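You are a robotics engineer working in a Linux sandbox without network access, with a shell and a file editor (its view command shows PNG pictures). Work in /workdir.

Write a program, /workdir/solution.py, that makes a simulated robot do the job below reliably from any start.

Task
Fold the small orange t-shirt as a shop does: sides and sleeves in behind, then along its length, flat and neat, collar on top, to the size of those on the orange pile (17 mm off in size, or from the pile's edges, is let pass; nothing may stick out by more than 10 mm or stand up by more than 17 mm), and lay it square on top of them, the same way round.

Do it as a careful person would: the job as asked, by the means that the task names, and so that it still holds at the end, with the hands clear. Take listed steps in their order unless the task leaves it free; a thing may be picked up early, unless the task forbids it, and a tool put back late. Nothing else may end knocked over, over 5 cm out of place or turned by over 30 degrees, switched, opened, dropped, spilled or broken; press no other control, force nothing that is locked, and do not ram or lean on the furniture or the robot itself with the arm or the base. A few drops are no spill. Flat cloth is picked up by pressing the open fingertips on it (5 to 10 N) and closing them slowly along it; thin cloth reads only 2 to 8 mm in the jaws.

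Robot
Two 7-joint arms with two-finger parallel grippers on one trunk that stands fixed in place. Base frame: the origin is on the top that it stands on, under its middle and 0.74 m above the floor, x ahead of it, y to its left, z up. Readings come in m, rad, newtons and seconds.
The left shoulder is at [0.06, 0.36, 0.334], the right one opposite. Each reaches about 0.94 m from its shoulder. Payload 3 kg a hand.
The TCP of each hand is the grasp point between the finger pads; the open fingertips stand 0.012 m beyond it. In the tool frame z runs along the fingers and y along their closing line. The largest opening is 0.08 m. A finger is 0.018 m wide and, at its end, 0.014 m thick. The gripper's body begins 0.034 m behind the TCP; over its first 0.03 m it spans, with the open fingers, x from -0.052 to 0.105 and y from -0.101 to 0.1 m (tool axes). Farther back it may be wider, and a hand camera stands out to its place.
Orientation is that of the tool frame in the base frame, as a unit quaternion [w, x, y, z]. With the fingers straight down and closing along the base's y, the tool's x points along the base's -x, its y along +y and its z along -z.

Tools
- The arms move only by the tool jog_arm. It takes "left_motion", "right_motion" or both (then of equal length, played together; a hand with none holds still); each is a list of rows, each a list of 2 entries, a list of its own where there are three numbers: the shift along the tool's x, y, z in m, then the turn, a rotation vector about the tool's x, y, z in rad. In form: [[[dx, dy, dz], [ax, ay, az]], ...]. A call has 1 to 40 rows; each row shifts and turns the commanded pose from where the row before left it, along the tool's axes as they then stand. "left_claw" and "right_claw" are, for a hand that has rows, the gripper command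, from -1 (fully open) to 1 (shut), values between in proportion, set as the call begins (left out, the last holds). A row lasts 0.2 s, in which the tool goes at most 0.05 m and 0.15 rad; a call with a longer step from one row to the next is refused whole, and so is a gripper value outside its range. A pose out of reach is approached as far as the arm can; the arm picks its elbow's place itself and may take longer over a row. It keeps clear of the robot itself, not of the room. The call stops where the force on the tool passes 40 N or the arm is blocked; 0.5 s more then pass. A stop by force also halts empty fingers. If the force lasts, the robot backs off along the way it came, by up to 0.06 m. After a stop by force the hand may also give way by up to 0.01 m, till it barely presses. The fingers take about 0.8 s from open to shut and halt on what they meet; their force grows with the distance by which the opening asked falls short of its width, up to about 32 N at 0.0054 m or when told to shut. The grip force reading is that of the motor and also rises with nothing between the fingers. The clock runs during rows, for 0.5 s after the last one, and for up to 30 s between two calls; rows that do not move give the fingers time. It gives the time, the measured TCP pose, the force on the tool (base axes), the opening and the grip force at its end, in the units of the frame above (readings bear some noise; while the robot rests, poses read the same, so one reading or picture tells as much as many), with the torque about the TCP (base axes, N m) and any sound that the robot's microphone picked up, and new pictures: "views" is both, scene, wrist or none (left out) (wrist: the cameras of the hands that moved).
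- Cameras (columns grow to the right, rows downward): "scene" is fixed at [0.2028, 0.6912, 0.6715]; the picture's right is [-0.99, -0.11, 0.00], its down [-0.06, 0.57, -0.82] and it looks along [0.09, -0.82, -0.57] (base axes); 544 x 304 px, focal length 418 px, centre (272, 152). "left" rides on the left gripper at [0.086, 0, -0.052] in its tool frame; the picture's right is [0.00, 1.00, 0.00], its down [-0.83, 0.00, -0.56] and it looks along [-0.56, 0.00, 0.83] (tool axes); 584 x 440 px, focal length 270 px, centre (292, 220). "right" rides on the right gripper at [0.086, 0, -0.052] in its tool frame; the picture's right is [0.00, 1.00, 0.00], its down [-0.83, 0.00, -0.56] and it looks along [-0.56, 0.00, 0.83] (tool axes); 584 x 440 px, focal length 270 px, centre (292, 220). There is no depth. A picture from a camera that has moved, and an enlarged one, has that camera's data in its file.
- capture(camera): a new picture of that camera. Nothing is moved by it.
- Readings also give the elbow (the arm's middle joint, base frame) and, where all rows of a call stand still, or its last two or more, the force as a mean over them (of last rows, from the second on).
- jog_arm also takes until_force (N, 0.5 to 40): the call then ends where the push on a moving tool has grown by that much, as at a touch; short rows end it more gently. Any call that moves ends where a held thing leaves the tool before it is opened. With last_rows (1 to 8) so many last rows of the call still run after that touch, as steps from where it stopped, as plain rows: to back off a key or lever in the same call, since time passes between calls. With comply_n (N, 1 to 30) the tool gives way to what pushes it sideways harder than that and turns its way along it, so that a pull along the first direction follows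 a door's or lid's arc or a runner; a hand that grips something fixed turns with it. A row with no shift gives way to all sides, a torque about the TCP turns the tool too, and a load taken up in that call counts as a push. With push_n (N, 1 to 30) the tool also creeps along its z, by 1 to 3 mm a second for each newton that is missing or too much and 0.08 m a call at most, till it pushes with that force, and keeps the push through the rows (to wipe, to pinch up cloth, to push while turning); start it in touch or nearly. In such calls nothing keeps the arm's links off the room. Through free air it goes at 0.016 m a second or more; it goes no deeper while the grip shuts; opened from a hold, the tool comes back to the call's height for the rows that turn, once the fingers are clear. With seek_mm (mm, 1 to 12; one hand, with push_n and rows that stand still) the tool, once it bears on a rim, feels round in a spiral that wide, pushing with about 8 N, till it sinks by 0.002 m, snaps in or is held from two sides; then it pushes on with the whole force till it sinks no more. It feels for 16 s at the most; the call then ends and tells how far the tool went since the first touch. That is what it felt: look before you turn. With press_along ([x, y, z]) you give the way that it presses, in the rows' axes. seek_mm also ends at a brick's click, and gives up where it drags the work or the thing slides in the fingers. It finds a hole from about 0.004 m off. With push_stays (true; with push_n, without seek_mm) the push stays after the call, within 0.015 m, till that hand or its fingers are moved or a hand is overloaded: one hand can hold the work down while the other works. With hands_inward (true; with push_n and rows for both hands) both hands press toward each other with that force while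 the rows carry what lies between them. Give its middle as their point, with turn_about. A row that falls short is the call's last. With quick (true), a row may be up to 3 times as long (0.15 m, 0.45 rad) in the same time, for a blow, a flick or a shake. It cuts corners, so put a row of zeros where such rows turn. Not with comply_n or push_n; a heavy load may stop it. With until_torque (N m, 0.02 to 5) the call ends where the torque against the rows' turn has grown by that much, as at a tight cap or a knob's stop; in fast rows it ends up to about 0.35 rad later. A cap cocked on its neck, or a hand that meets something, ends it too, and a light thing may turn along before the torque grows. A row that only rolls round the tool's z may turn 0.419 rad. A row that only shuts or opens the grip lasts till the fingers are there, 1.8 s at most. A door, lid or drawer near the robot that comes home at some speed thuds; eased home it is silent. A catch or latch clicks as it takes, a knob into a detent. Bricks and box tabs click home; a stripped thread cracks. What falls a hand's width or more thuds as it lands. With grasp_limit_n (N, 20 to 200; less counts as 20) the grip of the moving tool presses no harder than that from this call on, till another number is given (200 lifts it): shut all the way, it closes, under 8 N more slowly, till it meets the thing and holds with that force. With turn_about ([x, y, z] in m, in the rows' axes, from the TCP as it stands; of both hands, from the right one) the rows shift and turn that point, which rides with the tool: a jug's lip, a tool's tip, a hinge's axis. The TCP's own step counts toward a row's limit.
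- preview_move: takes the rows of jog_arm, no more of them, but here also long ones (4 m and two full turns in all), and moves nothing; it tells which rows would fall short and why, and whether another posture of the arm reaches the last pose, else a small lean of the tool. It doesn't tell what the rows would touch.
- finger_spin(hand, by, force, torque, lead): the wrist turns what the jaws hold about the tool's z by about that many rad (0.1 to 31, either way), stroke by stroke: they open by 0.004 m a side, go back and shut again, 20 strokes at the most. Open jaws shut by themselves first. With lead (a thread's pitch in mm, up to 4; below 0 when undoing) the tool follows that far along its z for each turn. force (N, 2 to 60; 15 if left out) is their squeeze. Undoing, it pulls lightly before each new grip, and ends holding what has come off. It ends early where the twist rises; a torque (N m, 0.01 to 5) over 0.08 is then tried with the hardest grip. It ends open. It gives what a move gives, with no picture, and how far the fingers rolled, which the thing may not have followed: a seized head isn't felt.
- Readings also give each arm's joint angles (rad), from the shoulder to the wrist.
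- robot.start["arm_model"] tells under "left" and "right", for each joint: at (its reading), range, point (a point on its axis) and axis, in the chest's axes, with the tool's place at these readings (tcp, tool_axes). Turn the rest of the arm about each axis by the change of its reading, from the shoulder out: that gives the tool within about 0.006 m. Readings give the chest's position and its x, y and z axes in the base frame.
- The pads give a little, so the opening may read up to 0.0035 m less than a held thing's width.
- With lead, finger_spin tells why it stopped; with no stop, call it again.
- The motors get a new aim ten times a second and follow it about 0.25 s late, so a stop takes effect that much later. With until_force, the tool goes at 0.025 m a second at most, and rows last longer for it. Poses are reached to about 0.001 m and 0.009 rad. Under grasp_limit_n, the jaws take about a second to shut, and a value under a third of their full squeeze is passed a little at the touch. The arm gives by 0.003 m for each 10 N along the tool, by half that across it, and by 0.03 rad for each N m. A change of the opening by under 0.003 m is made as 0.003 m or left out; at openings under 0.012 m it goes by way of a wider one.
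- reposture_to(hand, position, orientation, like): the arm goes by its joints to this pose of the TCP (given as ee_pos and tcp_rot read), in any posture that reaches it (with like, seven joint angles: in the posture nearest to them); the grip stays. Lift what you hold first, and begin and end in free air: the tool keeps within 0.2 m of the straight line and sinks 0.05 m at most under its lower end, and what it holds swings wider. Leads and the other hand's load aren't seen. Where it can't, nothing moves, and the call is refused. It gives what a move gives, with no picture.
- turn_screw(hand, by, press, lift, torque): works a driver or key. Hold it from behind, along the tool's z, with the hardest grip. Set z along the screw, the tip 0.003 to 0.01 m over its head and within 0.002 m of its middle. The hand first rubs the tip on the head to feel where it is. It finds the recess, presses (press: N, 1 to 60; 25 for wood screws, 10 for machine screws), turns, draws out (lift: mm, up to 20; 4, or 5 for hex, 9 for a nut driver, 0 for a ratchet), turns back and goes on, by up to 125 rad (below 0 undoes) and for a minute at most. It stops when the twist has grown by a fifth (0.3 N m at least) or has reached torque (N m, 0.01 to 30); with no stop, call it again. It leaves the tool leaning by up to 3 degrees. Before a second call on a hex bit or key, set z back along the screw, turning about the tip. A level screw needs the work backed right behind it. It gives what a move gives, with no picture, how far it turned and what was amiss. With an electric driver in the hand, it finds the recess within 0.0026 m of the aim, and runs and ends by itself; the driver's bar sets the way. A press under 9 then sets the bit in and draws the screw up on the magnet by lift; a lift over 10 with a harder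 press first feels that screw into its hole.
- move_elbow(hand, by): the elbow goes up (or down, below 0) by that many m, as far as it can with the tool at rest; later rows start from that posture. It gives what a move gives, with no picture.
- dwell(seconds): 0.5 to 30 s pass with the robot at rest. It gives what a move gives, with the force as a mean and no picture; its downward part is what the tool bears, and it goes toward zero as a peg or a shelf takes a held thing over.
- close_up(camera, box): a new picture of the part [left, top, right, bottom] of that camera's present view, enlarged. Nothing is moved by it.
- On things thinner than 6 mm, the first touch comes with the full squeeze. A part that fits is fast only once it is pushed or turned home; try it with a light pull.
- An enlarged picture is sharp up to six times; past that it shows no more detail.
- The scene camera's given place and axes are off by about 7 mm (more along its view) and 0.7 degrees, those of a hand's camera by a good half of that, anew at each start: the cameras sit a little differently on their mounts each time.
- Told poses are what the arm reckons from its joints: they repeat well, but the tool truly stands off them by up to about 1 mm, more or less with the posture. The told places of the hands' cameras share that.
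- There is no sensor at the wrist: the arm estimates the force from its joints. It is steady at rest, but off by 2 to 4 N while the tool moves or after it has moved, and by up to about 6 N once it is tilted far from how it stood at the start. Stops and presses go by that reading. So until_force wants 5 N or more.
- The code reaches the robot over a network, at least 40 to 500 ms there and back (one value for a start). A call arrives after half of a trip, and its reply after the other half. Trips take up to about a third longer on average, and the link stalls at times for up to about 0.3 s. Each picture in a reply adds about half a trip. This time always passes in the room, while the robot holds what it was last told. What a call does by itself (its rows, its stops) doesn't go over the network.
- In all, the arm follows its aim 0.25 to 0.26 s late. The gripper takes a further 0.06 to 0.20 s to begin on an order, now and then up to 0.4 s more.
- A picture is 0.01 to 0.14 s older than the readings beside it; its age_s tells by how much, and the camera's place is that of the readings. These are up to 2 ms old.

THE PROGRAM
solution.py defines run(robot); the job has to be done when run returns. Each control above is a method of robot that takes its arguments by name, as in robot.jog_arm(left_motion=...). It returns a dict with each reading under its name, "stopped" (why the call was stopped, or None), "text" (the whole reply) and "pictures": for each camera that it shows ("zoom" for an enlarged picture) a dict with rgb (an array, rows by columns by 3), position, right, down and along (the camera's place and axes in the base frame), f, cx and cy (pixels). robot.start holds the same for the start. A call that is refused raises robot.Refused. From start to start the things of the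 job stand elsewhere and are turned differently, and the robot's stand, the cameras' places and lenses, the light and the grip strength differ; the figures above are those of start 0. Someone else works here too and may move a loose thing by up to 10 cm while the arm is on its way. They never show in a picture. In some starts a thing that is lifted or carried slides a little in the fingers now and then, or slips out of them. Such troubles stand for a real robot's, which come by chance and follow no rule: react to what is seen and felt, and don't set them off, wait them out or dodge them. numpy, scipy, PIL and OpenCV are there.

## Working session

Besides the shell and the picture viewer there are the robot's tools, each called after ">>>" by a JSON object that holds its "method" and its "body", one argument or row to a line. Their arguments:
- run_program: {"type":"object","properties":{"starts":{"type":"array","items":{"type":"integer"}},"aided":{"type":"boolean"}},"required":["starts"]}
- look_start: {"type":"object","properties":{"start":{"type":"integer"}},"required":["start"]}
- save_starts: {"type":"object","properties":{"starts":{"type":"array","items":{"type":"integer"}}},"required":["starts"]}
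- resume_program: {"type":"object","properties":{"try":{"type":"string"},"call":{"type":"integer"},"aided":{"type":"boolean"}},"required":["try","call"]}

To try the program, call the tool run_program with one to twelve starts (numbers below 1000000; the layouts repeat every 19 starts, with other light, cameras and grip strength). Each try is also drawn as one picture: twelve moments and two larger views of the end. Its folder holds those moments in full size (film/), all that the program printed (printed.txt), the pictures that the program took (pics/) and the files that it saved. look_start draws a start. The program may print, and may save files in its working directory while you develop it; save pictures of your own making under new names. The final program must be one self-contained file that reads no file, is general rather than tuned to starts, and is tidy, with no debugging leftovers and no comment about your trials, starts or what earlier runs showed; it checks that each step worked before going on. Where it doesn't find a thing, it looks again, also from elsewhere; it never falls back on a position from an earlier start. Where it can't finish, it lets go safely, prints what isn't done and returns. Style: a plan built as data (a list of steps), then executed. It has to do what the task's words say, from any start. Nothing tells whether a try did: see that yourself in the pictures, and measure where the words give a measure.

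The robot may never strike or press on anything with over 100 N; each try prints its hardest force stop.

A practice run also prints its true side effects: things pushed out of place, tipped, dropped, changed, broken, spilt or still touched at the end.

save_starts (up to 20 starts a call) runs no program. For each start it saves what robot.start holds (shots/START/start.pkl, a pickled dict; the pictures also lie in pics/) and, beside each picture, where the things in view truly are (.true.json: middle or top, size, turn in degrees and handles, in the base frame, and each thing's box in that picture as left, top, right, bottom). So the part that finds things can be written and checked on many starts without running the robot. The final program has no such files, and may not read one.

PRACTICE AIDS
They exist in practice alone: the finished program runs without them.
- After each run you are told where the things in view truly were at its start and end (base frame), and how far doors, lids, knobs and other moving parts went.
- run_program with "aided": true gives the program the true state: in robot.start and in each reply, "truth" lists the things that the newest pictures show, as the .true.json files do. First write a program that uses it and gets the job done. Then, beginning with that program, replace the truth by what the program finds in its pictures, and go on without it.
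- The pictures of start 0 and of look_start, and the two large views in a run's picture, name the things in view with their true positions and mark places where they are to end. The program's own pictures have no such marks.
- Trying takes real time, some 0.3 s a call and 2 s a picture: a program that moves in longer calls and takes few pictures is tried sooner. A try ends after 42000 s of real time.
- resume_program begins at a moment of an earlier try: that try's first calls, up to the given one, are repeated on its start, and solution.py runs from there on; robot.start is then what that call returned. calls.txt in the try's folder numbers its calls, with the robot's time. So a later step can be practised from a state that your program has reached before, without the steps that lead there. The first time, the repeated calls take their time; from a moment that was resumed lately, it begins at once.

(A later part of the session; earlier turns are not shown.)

View /tmp/v.png

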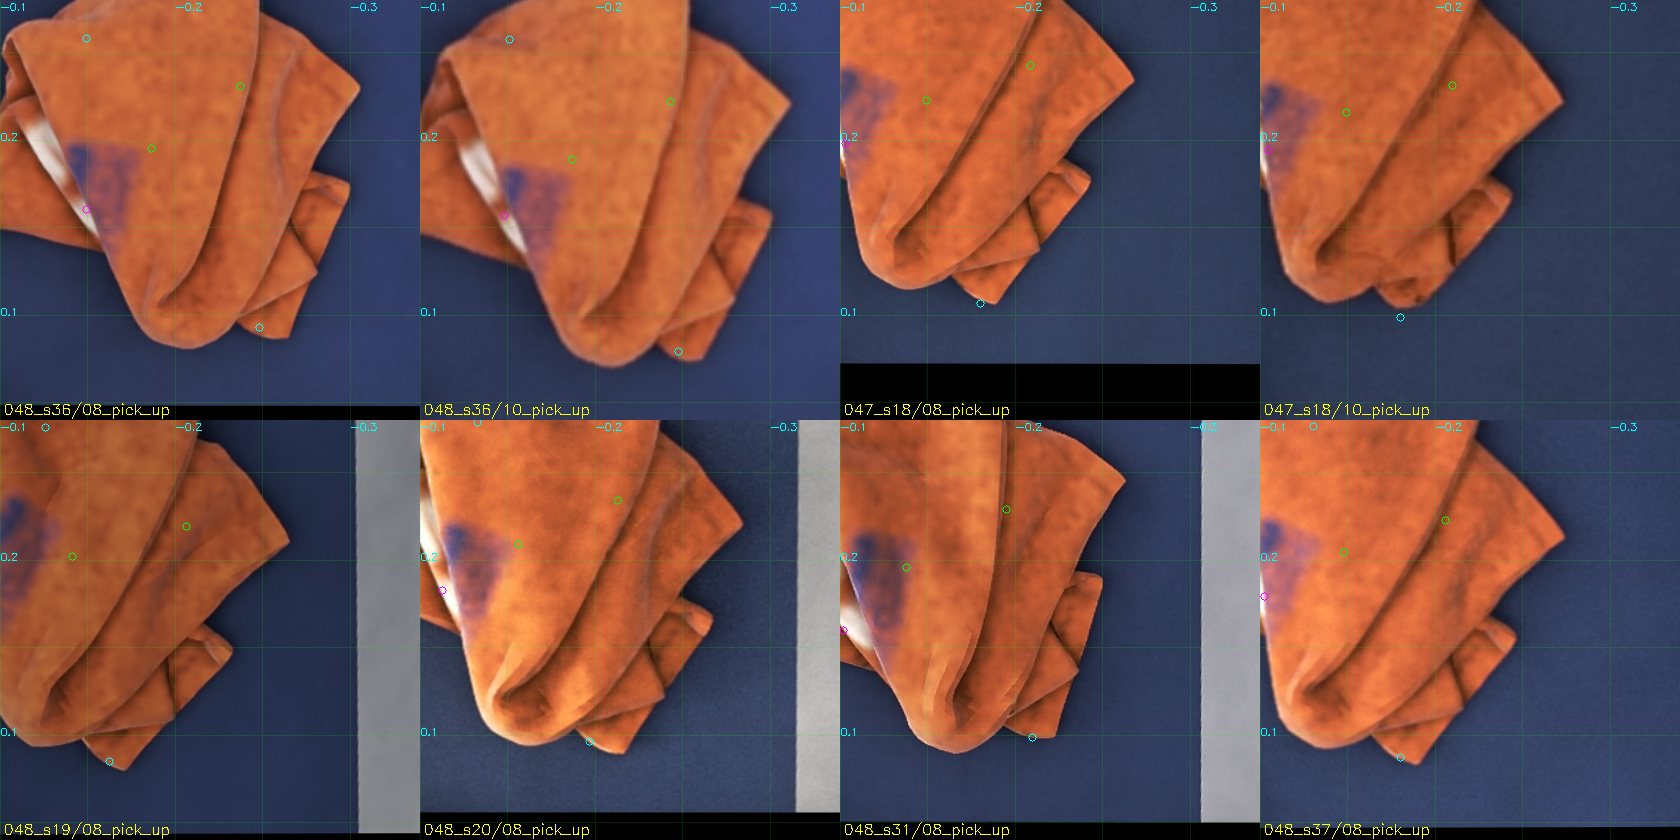

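```bash
cd /workdir; wc -l src/*.py; cat src/a_core.py
```

```text
  367 src/a_core.py
  285 src/b_vision.py
  642 src/c_job.py
    1 src/p.py
    7 src/t_batch.py
   27 src/t_draw.py
   12 src/t_fl.py
   18 src/t_fold.py
   19 src/t_hang.py
   34 src/t_hem.py
   21 src/t_late.py
   24 src/t_lay.py
   23 src/t_probe.py
   32 src/t_reach.py
   31 src/t_shake.py
    3 src/t_stop.py
   87 src/x1.py
  110 src/x2.py
   98 src/z_hook.py
 1841 total
"""Fold a t-shirt as a shop does and lay it on the pile of folded ones.

Positions are in the table frame: the base frame turned so that x runs along the working
mat, away from the robot, and y across it, away from the table's open edge. Lengths are in
metres and angles in degrees. The job is the list PLAN at the end of the file.
"""
from collections import namedtuple

import cv2
import numpy as np
from scipy import ndimage
from scipy.spatial.transform import Rotation
from scipy.stats import theilslopes

LEFT, RIGHT = "left", "right"
HANDS = (LEFT, RIGHT)
UP = np.array([0.0, 0.0, 1.0])
STILL = [[0.0, 0.0, 0.0], [0.0, 0.0, 0.0]]


class Setback(Exception):
    """A step did not work."""


# ---------------------------------------------------------------- geometry

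def point(x, y, z=0.0):
    return np.array([x, y, z], float)


def level(p, z=0.0):
    return point(p[0], p[1], z)


def span(v):
    return float(np.hypot(v[0], v[1]))


def heading(angle):
    return point(np.cos(np.radians(angle)), np.sin(np.radians(angle)))


def bearing(v):
    return float(np.degrees(np.arctan2(v[1], v[0])))


def wrap(angle, period=360.0):
    return (angle + period / 2) % period - period / 2


def turn(axis, angle):
    return Rotation.from_rotvec(np.radians(angle) * np.asarray(axis, float)).as_matrix()


def facing(yaw, pitch=0.0):
    """Fingers down, closing across `yaw`; with `pitch` they point forward along it."""
    return turn(UP, yaw) @ turn((0, -1, 0), pitch) @ np.diag([-1.0, 1.0, -1.0])


def leaning(rotation, toward, angle):
    """The same hand with its wrist tipped toward a horizontal direction."""
    return turn(np.cross(UP, toward), angle) @ rotation


def yaw_of(rotation):
    return bearing(rotation[:, 1]) - 90.0


def closing_yaw(direction, near):
    """Of the two yaws that close the fingers along a direction, the one next to `near`."""
    return near + wrap(bearing(direction) - 90 - near, 180)


class Frame:
    """A place on the table with a direction `along` and one `across`, to its right."""

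    def __init__(self, origin, angle):
        self.origin, self.angle = level(origin), angle
        self.along, self.across = heading(angle), heading(angle - 90)

    def at(self, along, across, z=0.0):
        return self.origin + along * self.along + across * self.across + z * UP

    def local(self, points):
        offset = np.asarray(points)[..., :2] - self.origin[:2]
        return offset @ self.along[:2], offset @ self.across[:2]

    def turned(self, angle):
        return Frame(self.origin, self.angle + angle)

    def toward(self, other, part):
        """A frame part of the way to another."""
        return Frame(self.origin + part * (other.origin - self.origin),
                     self.angle + part * wrap(other.angle - self.angle))


def abreast(frame, along, z, half, roll=0.0, lean=0.0):
    """Both hands side by side, `half` off a frame's axis, closing along it, wrists leaning apart."""
    return {hand: (frame.at(along, side * half, z),
                   leaning(facing(frame.angle + 90 * side, lean), frame.along, roll))
            for hand, side in zip(HANDS, (1, -1))}


# ---------------------------------------------------------------- the arms

def jog_rows(track):
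    """The steps between poses, each in the axes of the tool as it then stands."""
    return [[(tool.T @ (goal - position)).round(6).tolist(),
             Rotation.from_matrix(tool.T @ aim).as_rotvec().round(6).tolist()]
            for (position, tool), (goal, aim) in zip(track, track[1:])]


class Arm:
    """Kinematics of one arm in the base frame, to choose postures with the elbow up."""

    def __init__(self, model, chest):
        self.rest = np.array(model["at"])
        self.low, self.high = np.array(model["range"]).T
        self.points = np.array(model["point"]) + chest
        self.axes = np.array(model["axis"], float)
        self.axes /= np.linalg.norm(self.axes, axis=1)[:, None]
        self.tcp = np.array(model["tcp"]) + chest
        self.tool = Rotation.from_matrix(np.array(model["tool_axes"]).T).as_matrix()
        self.shoulder = self.points[0]

    def forward(self, joints):
        turns = Rotation.from_rotvec(self.axes * (joints - self.rest)[:, None]).as_matrix()
        rotation, shift, points, axes = np.eye(3), np.zeros(3), [], []
        for step, pivot, axis in zip(turns, self.points, self.axes):
            points.append(rotation @ pivot + shift)
            axes.append(rotation @ axis)
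            shift = shift + rotation @ (pivot - step @ pivot)
            rotation = rotation @ step
        return rotation @ self.tcp + shift, rotation @ self.tool, np.array(points), np.array(axes)

    def posture(self, position, rotation):
        """Joint angles for a pose with the upper arm untwisted, or None where it is out of reach."""
        azimuth = np.radians(bearing(position - self.shoulder))
        free = [0, 1, 3, 4, 5, 6]
        for wrist in (-0.8, -2.6, 1.0):
            joints = np.array([-azimuth, 0.2, 0.0, 2.2, 0.0, 0.6, wrist])
            for _ in range(60):
                tcp, tool, points, axes = self.forward(joints)
                error = np.r_[position - tcp, Rotation.from_matrix(rotation @ tool.T).as_rotvec()]
                if np.abs(error).max() < 5e-4:
                    return joints
                jacobian = np.vstack([np.cross(axes, tcp - points).T, axes.T])[:, free]
                step = jacobian.T @ np.linalg.solve(jacobian @ jacobian.T + 1e-5 * np.eye(6), error)
                joints[free] += step * 0.4 / max(np.abs(step).max(), 0.4)
                joints = np.clip(joints, self.low + 0.04, self.high - 0.04)
        return None


class Rig:
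    """The robot, commanded in the table frame."""

    FINGERTIP = 0.012                    # beyond the TCP
    WRIST = 0.207                        # behind the TCP
    WRIST_REACH = (0.325, 0.76)          # from the shoulder
    CAMERA = point(0.086, 0.0, -0.052)   # in the tool frame
    CAMERA_PITCH = -23.0                 # keeps the fingers out of the middle of a top view
    SWING = 6                            # rows in which the hanging shirt swings to and fro

    def __init__(self, robot, table_angle):
        self.robot, self.now = robot, dict(robot.start)
        self.axes = turn(UP, table_angle)
        self.holding = set()
        self.camera_error = {hand: np.zeros(3) for hand in HANDS}   # in the tool frame
        chest = np.array(self.now["chest position"])
        self.arms = {hand: Arm(self.now["arm_model"][hand], chest) for hand in HANDS}

    def call(self, tool, **arguments):
        try:
            reply = getattr(self.robot, tool)(**arguments)
        except self.robot.Refused as refusal:
            raise Setback(f"{tool} was refused: {refusal}") from refusal
        self.now.update(reply)
        return reply

    def position(self, hand):
        return self.axes.T @ np.array(self.now[hand + "_ee_pos"])

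    def rotation(self, hand):
        return self.axes.T @ Rotation.from_quat(np.roll(self.now[hand + "_tcp_rot"], -1)).as_matrix()

    def shoulder(self, hand):
        return self.axes.T @ self.arms[hand].shoulder

    def reaches(self, hand, position, rotation):
        reach = np.linalg.norm(position - self.WRIST * rotation[:, 2] - self.shoulder(hand))
        return self.WRIST_REACH[0] <= reach <= self.WRIST_REACH[1]

    def within_reach(self, hand, position, rotation, axis=None):
        """The rotation, tipped as little as needed (about an axis) to keep the wrist in the arm's range."""
        angles = range(-60, 40, 3) if axis is None else range(-36, 37, 3)
        if axis is None:
            axis = heading(bearing(position - self.shoulder(hand)) + 90)
        for angle in sorted(angles, key=abs):
            if self.reaches(hand, position, turn(axis, angle) @ rotation):
                return turn(axis, angle) @ rotation
        return rotation

    def tracks(self, paths, step, calm):
        """The hands' poses row by row, in time with each other, from where they are through their paths.

        With `calm` the way is averaged over one swing of the hanging shirt, which keeps it from swinging.
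        """
        tracks = {hand: [(self.position(hand), self.rotation(hand))] for hand in paths}
        for goals in zip(*paths.values()):
            legs = {}
            for hand, (goal, aim) in zip(paths, goals):
                position, rotation = tracks[hand][-1]
                aim = rotation if aim is None else self.within_reach(hand, goal, aim)
                legs[hand] = position, rotation, goal - position, Rotation.from_matrix(rotation.T @ aim).as_rotvec()
            count = 1 + int(max(max(np.linalg.norm(shift) / step, np.linalg.norm(twist) / 0.14)
                                for _, _, shift, twist in legs.values()))
            for hand, (position, rotation, shift, twist) in legs.items():
                tracks[hand] += [(position + part * shift, rotation @ Rotation.from_rotvec(part * twist).as_matrix())
                                 for part in np.arange(1, count + 1) / count]
        if calm:
            for hand, track in tracks.items():
                positions, rotations = zip(*track[:1] * (self.SWING // 2), *track, *track[-1:] * (self.SWING // 2))
                tracks[hand] = list(zip(ndimage.uniform_filter1d(positions, self.SWING, axis=0, mode="nearest"), rotations))
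        return tracks

    def move(self, paths, step=0.045, opening=None, rest=0, calm=False, stalls=2, **touch):
        """Go through {hand: [(position, rotation or None), ...]}; True if ended by a touch.

        Where an arm stalls on the way, the elbows are raised and the rest of the way is tried again.
        """
        tracks = {hand: track + track[-1:] * rest for hand, track in self.tracks(paths, step, calm).items()}
        claws = {} if opening is None else {hand + "_claw": max(1 - opening / 0.04, -1) for hand in paths}
        for first in range(0, len(next(iter(tracks.values()))) - 1, 40):
            parts = {hand: track[first:first + 41] for hand, track in tracks.items()}
            motions = {hand + "_motion": jog_rows(part) for hand, part in parts.items()}
            stopped = self.call("jog_arm", **motions, **claws, **touch)["stopped"]
            self.check_grips()
            if stopped and touch:
                return True
            if stopped:
                raise Setback(f"the arm was stopped: {stopped}")
            distances = np.max([[np.linalg.norm(position - self.position(hand)) for position, _ in part]
                                for hand, part in parts.items()], axis=0)
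            if distances[-1] > 0.025 and not touch:
                if not (stalls and [hand for hand in paths if self.raise_elbow(hand)]):
                    raise Setback("a hand did not get to its place")
                onward = first + distances.argmin() + 1
                return self.move({hand: track[onward:] for hand, track in tracks.items()}, 0.049, stalls=stalls - 1)
        return False

    def follow(self, stations, **options):
        """Go through [{hand: (position, rotation)}, ...]."""
        return self.move({hand: [poses[hand] for poses in stations] for hand in stations[0]}, **options)

    def shift(self, shifts, **options):
        """Move hands by a list of offsets from where they are, without turning them."""
        paths = {hand: [(self.position(hand) + offset, None) for offset in offsets]
                 for hand, offsets in shifts.items()}
        return self.move(paths, **options)

    def travel(self, hand, position, rotation):
        """Take an empty hand through free air to a pose, with the elbow up if there is a way."""
        rotation = self.within_reach(hand, position, rotation)
        place, tool = self.axes @ position, self.axes @ rotation
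        joints = self.arms[hand].posture(place, tool)
        orientation = np.roll(Rotation.from_matrix(tool).as_quat(), 1)
        like = {} if joints is None else {"like": joints.tolist()}
        try:
            reply = self.call("reposture_to", hand=hand, position=place.tolist(),
                              orientation=orientation.tolist(), **like)
        except Setback:
            self.move({hand: [(position, rotation)]})
            return
        if reply["stopped"]:
            raise Setback(f"the arm was stopped: {reply['stopped']}")

    def raise_elbow(self, hand):
        """Bring an elbow back over its arm; True if it had sagged to the side."""
        _, lift, twist = self.now[hand + "_joint angles"][:3]
        sagged = abs(np.sin(lift) * np.sin(twist)) > 0.2
        if sagged:
            self.call("move_elbow", hand=hand, by=0.15)
        return sagged

    def approach(self, poses):
        for hand, (position, rotation) in poses.items():
            self.travel(hand, position, rotation)

    def check_grips(self):
        lost = {hand for hand in self.holding if self.now[hand + "_grip_width"] < 0.0006}
        self.holding -= lost
        if lost:
            raise Setback(f"no cloth in the {' and '.join(sorted(lost))} hand")

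    def press(self, hands, force, shut=False):
        """Push the fingertips down on what is just below them."""
        claws = {hand + "_claw": 1 for hand in hands if shut}
        reply = self.call("jog_arm", **{hand + "_motion": [STILL] * 2 for hand in hands}, **claws, push_n=force)
        if reply["stopped"]:
            raise Setback(f"the arm was stopped: {reply['stopped']}")

    def stand_on(self, grips, opening):
        """Press open fingertips on the cloth at {hand: (place, rotation)}, both equally low."""
        above = {}
        for hand, (place, rotation) in grips.items():
            rotation = self.within_reach(hand, place, rotation, axis=rotation[:, 1])
            if not self.reaches(hand, place, rotation):
                raise Setback(f"the {hand} hand can't get to the cloth")
            above[hand] = [(place + 0.07 * UP, rotation)]
        self.move(above, opening=opening)
        self.move({hand: [(place + 0.019 * UP, None)] for hand, (place, _) in grips.items()}, step=0.02)
        self.press(grips, 6)

    def grip(self, hands, force=6):
        self.press(hands, force, shut=True)
        if max(self.now[hand + "_grip_width"] for hand in hands) > 0.016:
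            raise Setback("the fingers did not shut")
        self.holding |= set(hands)
        self.check_grips()

    def pinch(self, grips, opening=0.04, least=0.0):
        """A hand that gets less than `least` of cloth between its fingers pinches once more, harder."""
        self.stand_on(grips, opening)
        self.grip(grips)
        thin = [hand for hand in grips if self.now[hand + "_grip_width"] < least]
        if thin:
            self.holding -= set(thin)
            self.shift({hand: [0 * UP] for hand in thin}, opening=opening + 0.006, rest=1)
            self.press(thin, 10)
            self.grip(thin, 10)

    def pinch_corner(self, hand, tip, way, yaw):
        """Pinch a corner that points along `way`; on thick cloth, tip the outer finger down."""
        self.stand_on({hand: (tip - 0.007 * way, facing(closing_yaw(way, yaw)))}, 0.036)
        if self.position(hand)[2] > 0.018:
            place = self.position(hand) + 0.003 * way + 0.002 * UP
            self.move({hand: [(place, leaning(self.rotation(hand), way, 10))]})
            self.press([hand], 8)
        self.grip([hand], 8)

    def release(self, ways, opening=0.026):
        """Open a little, slip off the cloth's edge by {hand: offset} and rise, opening fully."""
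        self.holding -= set(ways)
        self.shift({hand: [0 * UP] for hand in ways}, opening=opening, rest=1)
        self.shift({hand: [way, way + 0.06 * UP] for hand, way in ways.items()}, step=0.03)
        self.shift({hand: [0.06 * UP + self.clearance(hand)] for hand in ways}, opening=0.08)

    def clearance(self, hand):
        """The step that takes a hand clear of the other one."""
        away = 2 * self.position(hand) - self.position(LEFT) - self.position(RIGHT)
        return max(0.11 - span(away) / 2, 0) * heading(bearing(away))

    def look(self, hand, centre, half, height, yaw, slant=0.0):
        """A picture of `half` to either side of `centre`, from `height` and `slant` off the vertical."""
        camera = level(centre, height) - height * np.tan(np.radians(slant)) * heading(yaw)
        wide = min(270 * half / height, 292)
        high = min(0.85 * wide, 168)
        box = [292 - wide, 168 - high, 292 + wide, 168 + high]
        return self.picture(hand, camera, facing(yaw, self.CAMERA_PITCH + slant), box)

    def picture(self, hand, camera, rotation, box):
        """Bring a hand's camera to a place and take a part of its view."""
        self.travel(hand, camera - rotation @ self.CAMERA, rotation)
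        reply = self.call("close_up", camera=hand, box=[int(side) for side in box])
        picture = Picture(reply["pictures"]["zoom"], self.axes)
        picture.position += self.rotation(hand) @ self.camera_error[hand]
        return picture
```

```bash
cd /workdir; cat src/b_vision.py
```

```text
# ---------------------------------------------------------------- seeing

GRID = 0.002                 # of the top views
PILE_TOP = 0.048
PILE_RIM = 0.032             # height of the pile's outline
LAID_RIM = 0.060             # ... and of that of a shirt on it
CUFF = 0.089                 # length of a sleeve's end

Pile = namedtuple("Pile", "frame length width picture")  # frame: its middle, toward the collars
Edge = namedtuple("Edge", "offset slope wobble")         # a straight side in a frame
Cuff = namedtuple("Cuff", "tip way side")                # its edge runs to the left (1) or right (-1) of `way`
Laid = namedtuple("Laid", "ends sides summit")           # overhangs, those of the sides with their places along


def disc(radius):
    size = 2 * int(round(radius / GRID)) + 1
    return cv2.getStructuringElement(cv2.MORPH_ELLIPSE, (size, size))


def opened(mask, radius):
    return cv2.morphologyEx(mask.astype(np.uint8), cv2.MORPH_OPEN, disc(radius)) > 0


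def closed(mask, radius):
    return cv2.morphologyEx(mask.astype(np.uint8), cv2.MORPH_CLOSE, disc(radius),
                            borderType=cv2.BORDER_CONSTANT, borderValue=0) > 0


def patches(mask, least_area):
    """The connected parts of a mask, the largest first."""
    labels, _ = ndimage.label(mask)
    areas = np.bincount(labels.ravel())[1:] * GRID ** 2
    return [labels == index + 1 for index in np.argsort(-areas) if areas[index] >= least_area]


class Picture:
    """A camera picture with its camera's place in the table frame."""

    def __init__(self, data, axes):
        self.rgb = cv2.GaussianBlur(data["rgb"], (0, 0), 0.7)
        self.focal, self.centre = data["f"], np.array([data["cx"], data["cy"]])
        self.position = axes.T @ np.array(data["position"])
        self.basis = axes.T @ np.array([data["right"], data["down"], data["along"]]).T

    def pixels(self, points):
        seen = (points - self.position) @ self.basis
        return self.centre + self.focal * seen[..., :2] / np.maximum(seen[..., 2:], 1e-3)


class View:
    """A picture redrawn on a grid of points in space, with its colours sorted."""

    def __init__(self, picture, points):
        self.picture, self.points = picture, points
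        pixels = (picture.pixels(points) - 0.5).astype(np.float32)
        self.rgb = cv2.remap(picture.rgb, pixels[..., 0], pixels[..., 1], cv2.INTER_LINEAR)
        self.seen = np.all((pixels >= 0) & (pixels <= np.array(picture.rgb.shape[1::-1]) - 1), -1)
        red, green, blue = np.moveaxis(self.rgb.astype(np.float32) + 3, -1, 0)
        self.blueness = (blue - red) / (blue + red)
        least_red = np.where(red > 250, 0.1, 0.19)   # overexposed orange turns yellow
        self.orange = self.seen & ((red - green) / (red + green) > least_red) & (self.blueness < -0.34)
        self.lightness = green + blue

    def cloth(self):
        """Orange cloth with its print, without specks."""
        return opened(ndimage.binary_fill_holes(self.orange), 0.004)


class TopView(View):
    """The table from above, to scale at a given height."""

    def __init__(self, picture, z):
        x, y = np.meshgrid(np.arange(-0.15, 1.0, GRID), np.arange(-0.65, 0.2, GRID), indexing="ij")
        super().__init__(picture, np.stack([x, y, np.full_like(x, z)], -1))
        self.z = z

    def shows(self, place, radius):
        return self.seen[np.linalg.norm(self.points[..., :2] - place[:2], axis=-1) < radius].all()

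    def hidden_by(self, pile):
        """Where the pile appears in this view."""
        camera, mask = self.picture.position, np.zeros(self.seen.shape, np.uint8)
        corners = np.array([pile.frame.at(a * (pile.length / 2 + 0.012), b * (pile.width / 2 + 0.012), z)
                            for a in (-1, 1) for b in (-1, 1) for z in (0.006, PILE_TOP)])
        shown = camera + (corners - camera) * (self.z - camera[2]) / (corners[:, 2:] - camera[2])
        cells = ((shown - self.points[0, 0])[:, 1::-1] / GRID).astype(np.int32)
        return cv2.fillConvexPoly(mask, cv2.convexHull(cells), 1) > 0


class Shape:
    """The outline of the shirt in a top view."""

    def __init__(self, view, mask):
        self.view, self.mask = view, mask
        self.points = view.points[mask][:, :2]
        self.middle = level(self.points.mean(0))

    def tip(self, direction, allowed=None):
        """The outermost point toward a direction, and the way that the cloth points there."""
        points = self.points if allowed is None else self.points[allowed]
        reach = points @ direction[:2]
        tip = points[reach > reach.max() - 0.003].mean(0)
        around = self.points[np.linalg.norm(self.points - tip, axis=1) < 0.05]
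        return level(tip), heading(bearing(tip - around.mean(0)))

    def angle_at(self, corner):
        """The angle that the cloth fills around a corner."""
        return 360 * (np.linalg.norm(self.points - corner[:2], axis=1) < 0.05).sum() * GRID ** 2 / (np.pi * 0.05 ** 2)

    def outline(self):
        """Points of the outline at even steps of GRID, counterclockwise."""
        contours = cv2.findContours(self.mask.astype(np.uint8), cv2.RETR_EXTERNAL, cv2.CHAIN_APPROX_NONE)[0]
        columns, rows = max(contours, key=len)[:, 0].T
        points = ndimage.gaussian_filter1d(self.view.points[rows, columns, :2], 1, axis=0, mode="wrap")
        run = np.cumsum(np.linalg.norm(points - np.roll(points, 1, 0), axis=1))
        return np.column_stack([np.interp(np.arange(0, run[-1], GRID), run, values, period=run[-1]) for values in points.T])

    def round_from(self, corner, distance):
        """The point of the outline a distance on from a corner, and the way out of the cloth there."""
        outline = self.outline()
        index = np.linalg.norm(outline - corner[:2], axis=1).argmin() + int(round(distance / GRID))
        before, here, after = outline[np.array([index - 9, index, index + 9]) % len(outline)]
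        return level(here), heading(bearing(after - before) - 90)

    def cuffs(self):
        """Sleeve ends, the clearest first: straight edges of a cuff's length between square corners.

        Each is given by its upper corner, which has less cloth around it, and the way that this points.
        """
        outline, found = self.outline(), []
        for first in range(len(outline)):
            for count in range(40, 55, 2):
                run = outline[np.arange(first - 8, first + count + 9) % len(outline)]
                edge = run[8:-8]
                before, along, after = bearing(edge[0] - run[0]), bearing(edge[-1] - edge[0]), bearing(run[-1] - edge[-1])
                turns = wrap(along - before), wrap(after - along)
                if min(turns) > 40:
                    bow = np.abs((edge - edge[0]) @ heading(along + 90)[:2]).max()
                    square = np.minimum(turns, 75).sum() - 2 * max(max(turns) - 95, 0)
                    misfit = 8000 * bow + 2000 * max(abs(span(edge[-1] - edge[0]) - CUFF) - 0.005, 0)
                    found.append((square - misfit, edge[0], edge[-1], along))
        cuffs = []
        for _, begin, end, along in sorted((cuff for cuff in found if cuff[0] > 100), key=lambda cuff: -cuff[0]):
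            around = [np.linalg.norm(self.points - corner, axis=1) for corner in (begin, end)]
            upper = int((around[1] < 0.06).sum() < (around[0] < 0.06).sum())
            way = heading(along + (-135, -45)[upper])
            tip = self.tip(way, around[upper] < 0.015)[0]
            whole = self.view.shows(begin, 0.012) and self.view.shows(end, 0.012)
            if whole and all(span(tip - other) > 0.11 for other, _, _ in cuffs):
                cuffs.append(Cuff(tip, way, 1 - 2 * upper))
        return cuffs

    def edge(self, frame, side, low, high):
        """The left (-1) or right (1) side between two distances along a frame."""
        along, across = frame.local(self.points)
        stations = np.arange(low, high, 0.005)
        slices = [across[np.abs(along - station) < 0.0025] for station in stations]
        if min(len(part) for part in slices) == 0:
            raise Setback("the shirt does not lie where it should")
        outermost = np.array([side * (side * part).max() for part in slices])
        slope, offset = theilslopes(outermost, stations, method="joint")[:2]
        return Edge(offset, slope, np.abs(outermost - offset - slope * stations).max())

    def ends(self, frame, half_width):
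        """Where the cloth begins and ends along a frame, within a band around its axis."""
        along, across = frame.local(self.points)
        slices = [along[np.abs(across - station) < 0.0025]
                  for station in np.arange(-half_width, half_width, 0.005)]
        if min(len(part) for part in slices) == 0:
            raise Setback("the shirt does not lie where it should")
        return (np.percentile([part.min() for part in slices], 35),
                np.percentile([part.max() for part in slices], 85))


def shift_between(first, second):
    """By how much the table appears shifted in one picture against another from the same place."""
    views, margin = [TopView(picture, 0.006) for picture in (first, second)], 15
    shared = cv2.erode((views[0].seen & views[1].seen).astype(np.uint8), disc(0.04))
    inner = np.s_[margin:-margin, margin:-margin]
    before, after = (np.clip(view.blueness, -0.4, 0.2) for view in views)
    misfit = cv2.matchTemplate(after, before[inner], cv2.TM_SQDIFF, mask=shared[inner].astype(np.float32))
    return GRID * (np.array(np.unravel_index(misfit.argmin(), misfit.shape)) - margin)


def find_mat(picture):
    """The turn of the mat in the table frame, y of the table's open edge beside it, and x of its end."""
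    view = TopView(picture, 0.0)
    lit = view.seen & (view.lightness > 30)
    blue = lit & (view.blueness > np.percentile(view.blueness[lit], 96) - 0.14)
    parts = patches(opened(blue, 0.008), 0.01)
    if not parts:
        raise Setback("the mat is not in view")
    points = view.points[np.any(parts, 0)][:, :2]
    angle = cv2.minAreaRect(points.astype(np.float32))[2]
    middle, rim = points[:, 0].mean(), points[:, 1].min()
    band = np.abs(view.points[:, 0, 0] - middle) < 0.1
    beyond = (view.points[0, :, 1] < rim - 0.012) & (view.points[0, :, 1] > rim - 0.08)
    profile = np.median(view.blueness[band][:, beyond], 0)
    drop = ndimage.gaussian_filter1d(profile, 1.5, order=1)
    bare = patches(opened(view.seen & (np.abs(view.blueness - profile[-6:].mean()) < 0.07), 0.008), 0.01)
    if not bare:
        raise Setback("the table is not in view")
    end = np.percentile(view.points[bare[0]][:, 0], 99.7)
    return wrap(angle, 90), float(view.points[0, beyond, 1][np.argmax(drop)]), float(end)


def find_pile(picture, angle_before=None):
    """The folded shirts: an orange rectangle with white print near its fold, or None."""
    view = TopView(picture, PILE_RIM)
    cloth = ndimage.binary_fill_holes(closed(view.orange, 0.006))
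    best, most = None, 0.002
    for core in patches(opened(cloth, 0.045), 0.015):
        mask = opened(cloth & (cv2.dilate(core.astype(np.uint8), disc(0.05)) > 0), 0.008)
        mask = max(patches(mask, 0.0), key=lambda part: (part & core).sum())
        centre, size, angle = cv2.minAreaRect(view.points[mask][:, :2].astype(np.float32))
        white = mask & ~view.orange & (view.lightness > 1.6 * np.median(view.lightness[mask]))
        boxy = mask.sum() * GRID ** 2 > 0.76 * size[0] * size[1] and max(size) < 0.29
        if boxy and white.sum() * GRID ** 2 > most:
            frame = Frame(centre, angle if size[0] > size[1] else angle + 90)
            if frame.local(view.points[white])[0].mean() > 0:
                frame = frame.turned(180)
            if angle_before is not None:
                frame = Frame(centre, angle_before + wrap(angle - angle_before, 90))
            best, most = Pile(frame, max(size), min(size), picture), white.sum() * GRID ** 2
    return best


def find_shirt(picture, pile, near=None, z=0.006):
    """The loose shirt: the largest cloth beside the pile, or the one next to a place."""
    view = TopView(picture, z)
    cloth = view.cloth()
    if pile is not None:
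        cloth &= ~view.hidden_by(pile)
    shapes = [Shape(view, part & cloth) for part in patches(closed(cloth, 0.018), 0.005)]
    shapes = [shape for shape in shapes if shape.middle[0] < 0.6 or pile is None]
    if not shapes:
        raise Setback("the shirt is not in view")
    if near is None:
        return shapes[0]
    return min(shapes, key=lambda shape: np.linalg.norm(shape.points - near[:2], axis=1).min())


def find_lowest(pictures, hand):
    """The lowest point of the shirt that hangs from a place, by two level views of it."""
    sideways, z = np.meshgrid(np.arange(-0.16, 0.16, GRID), hand[2] - np.arange(0.24, 0.55, GRID), indexing="ij")
    normals, heights = [], []
    for picture in pictures:
        side = heading(bearing(hand - picture.position) + 90)
        view = View(picture, level(hand) + sideways[..., None] * side + z[..., None] * UP)
        parts = patches(opened(closed(view.orange, 0.004), 0.004), 0.002)
        if not parts:
            raise Setback("the shirt is not seen to hang from the hand")
        points = view.points[parts[0]]
        lowest = points[points[:, 2] < points[:, 2].min() + 0.006].mean(0)
        normals.append(heading(bearing(lowest - picture.position) + 90)[:2])
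        heights.append(lowest[2])
    offsets = [normal @ picture.position[:2] for normal, picture in zip(normals, pictures)]
    return level(np.linalg.solve(normals, offsets), np.mean(heights))


def find_relief(pictures, frame):
    """Along, across, height and view of the pile's surroundings, by where two pictures of them agree."""
    along, across = np.meshgrid(*[np.arange(-0.17, 0.17, GRID)] * 2, indexing="ij")
    ground = frame.at(along[..., None], across[..., None])
    levels, misfits = np.arange(0.0, 0.12, 0.001), []
    for z in levels:
        first, second = (np.log(View(picture, ground + z * UP).lightness) for picture in pictures)
        difference = first - second
        misfits.append(cv2.GaussianBlur(np.abs(difference - cv2.GaussianBlur(difference, (0, 0), 4)), (0, 0), 2.5))
    height = ndimage.median_filter(levels[np.argmin(misfits, axis=0)], 5)
    return along, across, height, View(pictures[0], ground + height[..., None] * UP)


def find_laid(pictures, pile):
    """How the shirt lies on the pile, by pictures from above the pile's left and right side."""
    outlines = [np.array(pile.frame.local(find_shirt(picture, None, pile.frame.origin, LAID_RIM).points))
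                for picture in pictures]
    ends = np.mean([(-along.min(), along.max()) for along, _ in outlines], 0) - pile.length / 2
    sides = [(along[side * across > (side * across).max() - 0.004].mean(), (side * across).max() - pile.width / 2)
             for side, (along, across) in zip((-1, 1), outlines)]
    along, across, height, view = find_relief(pictures, pile.frame)
    top = (np.abs(along) < pile.length / 2 - 0.008) & (np.abs(across) < pile.width / 2 - 0.008)
    return Laid(ends, sides, view.points[top][height[top].argmax()])
```

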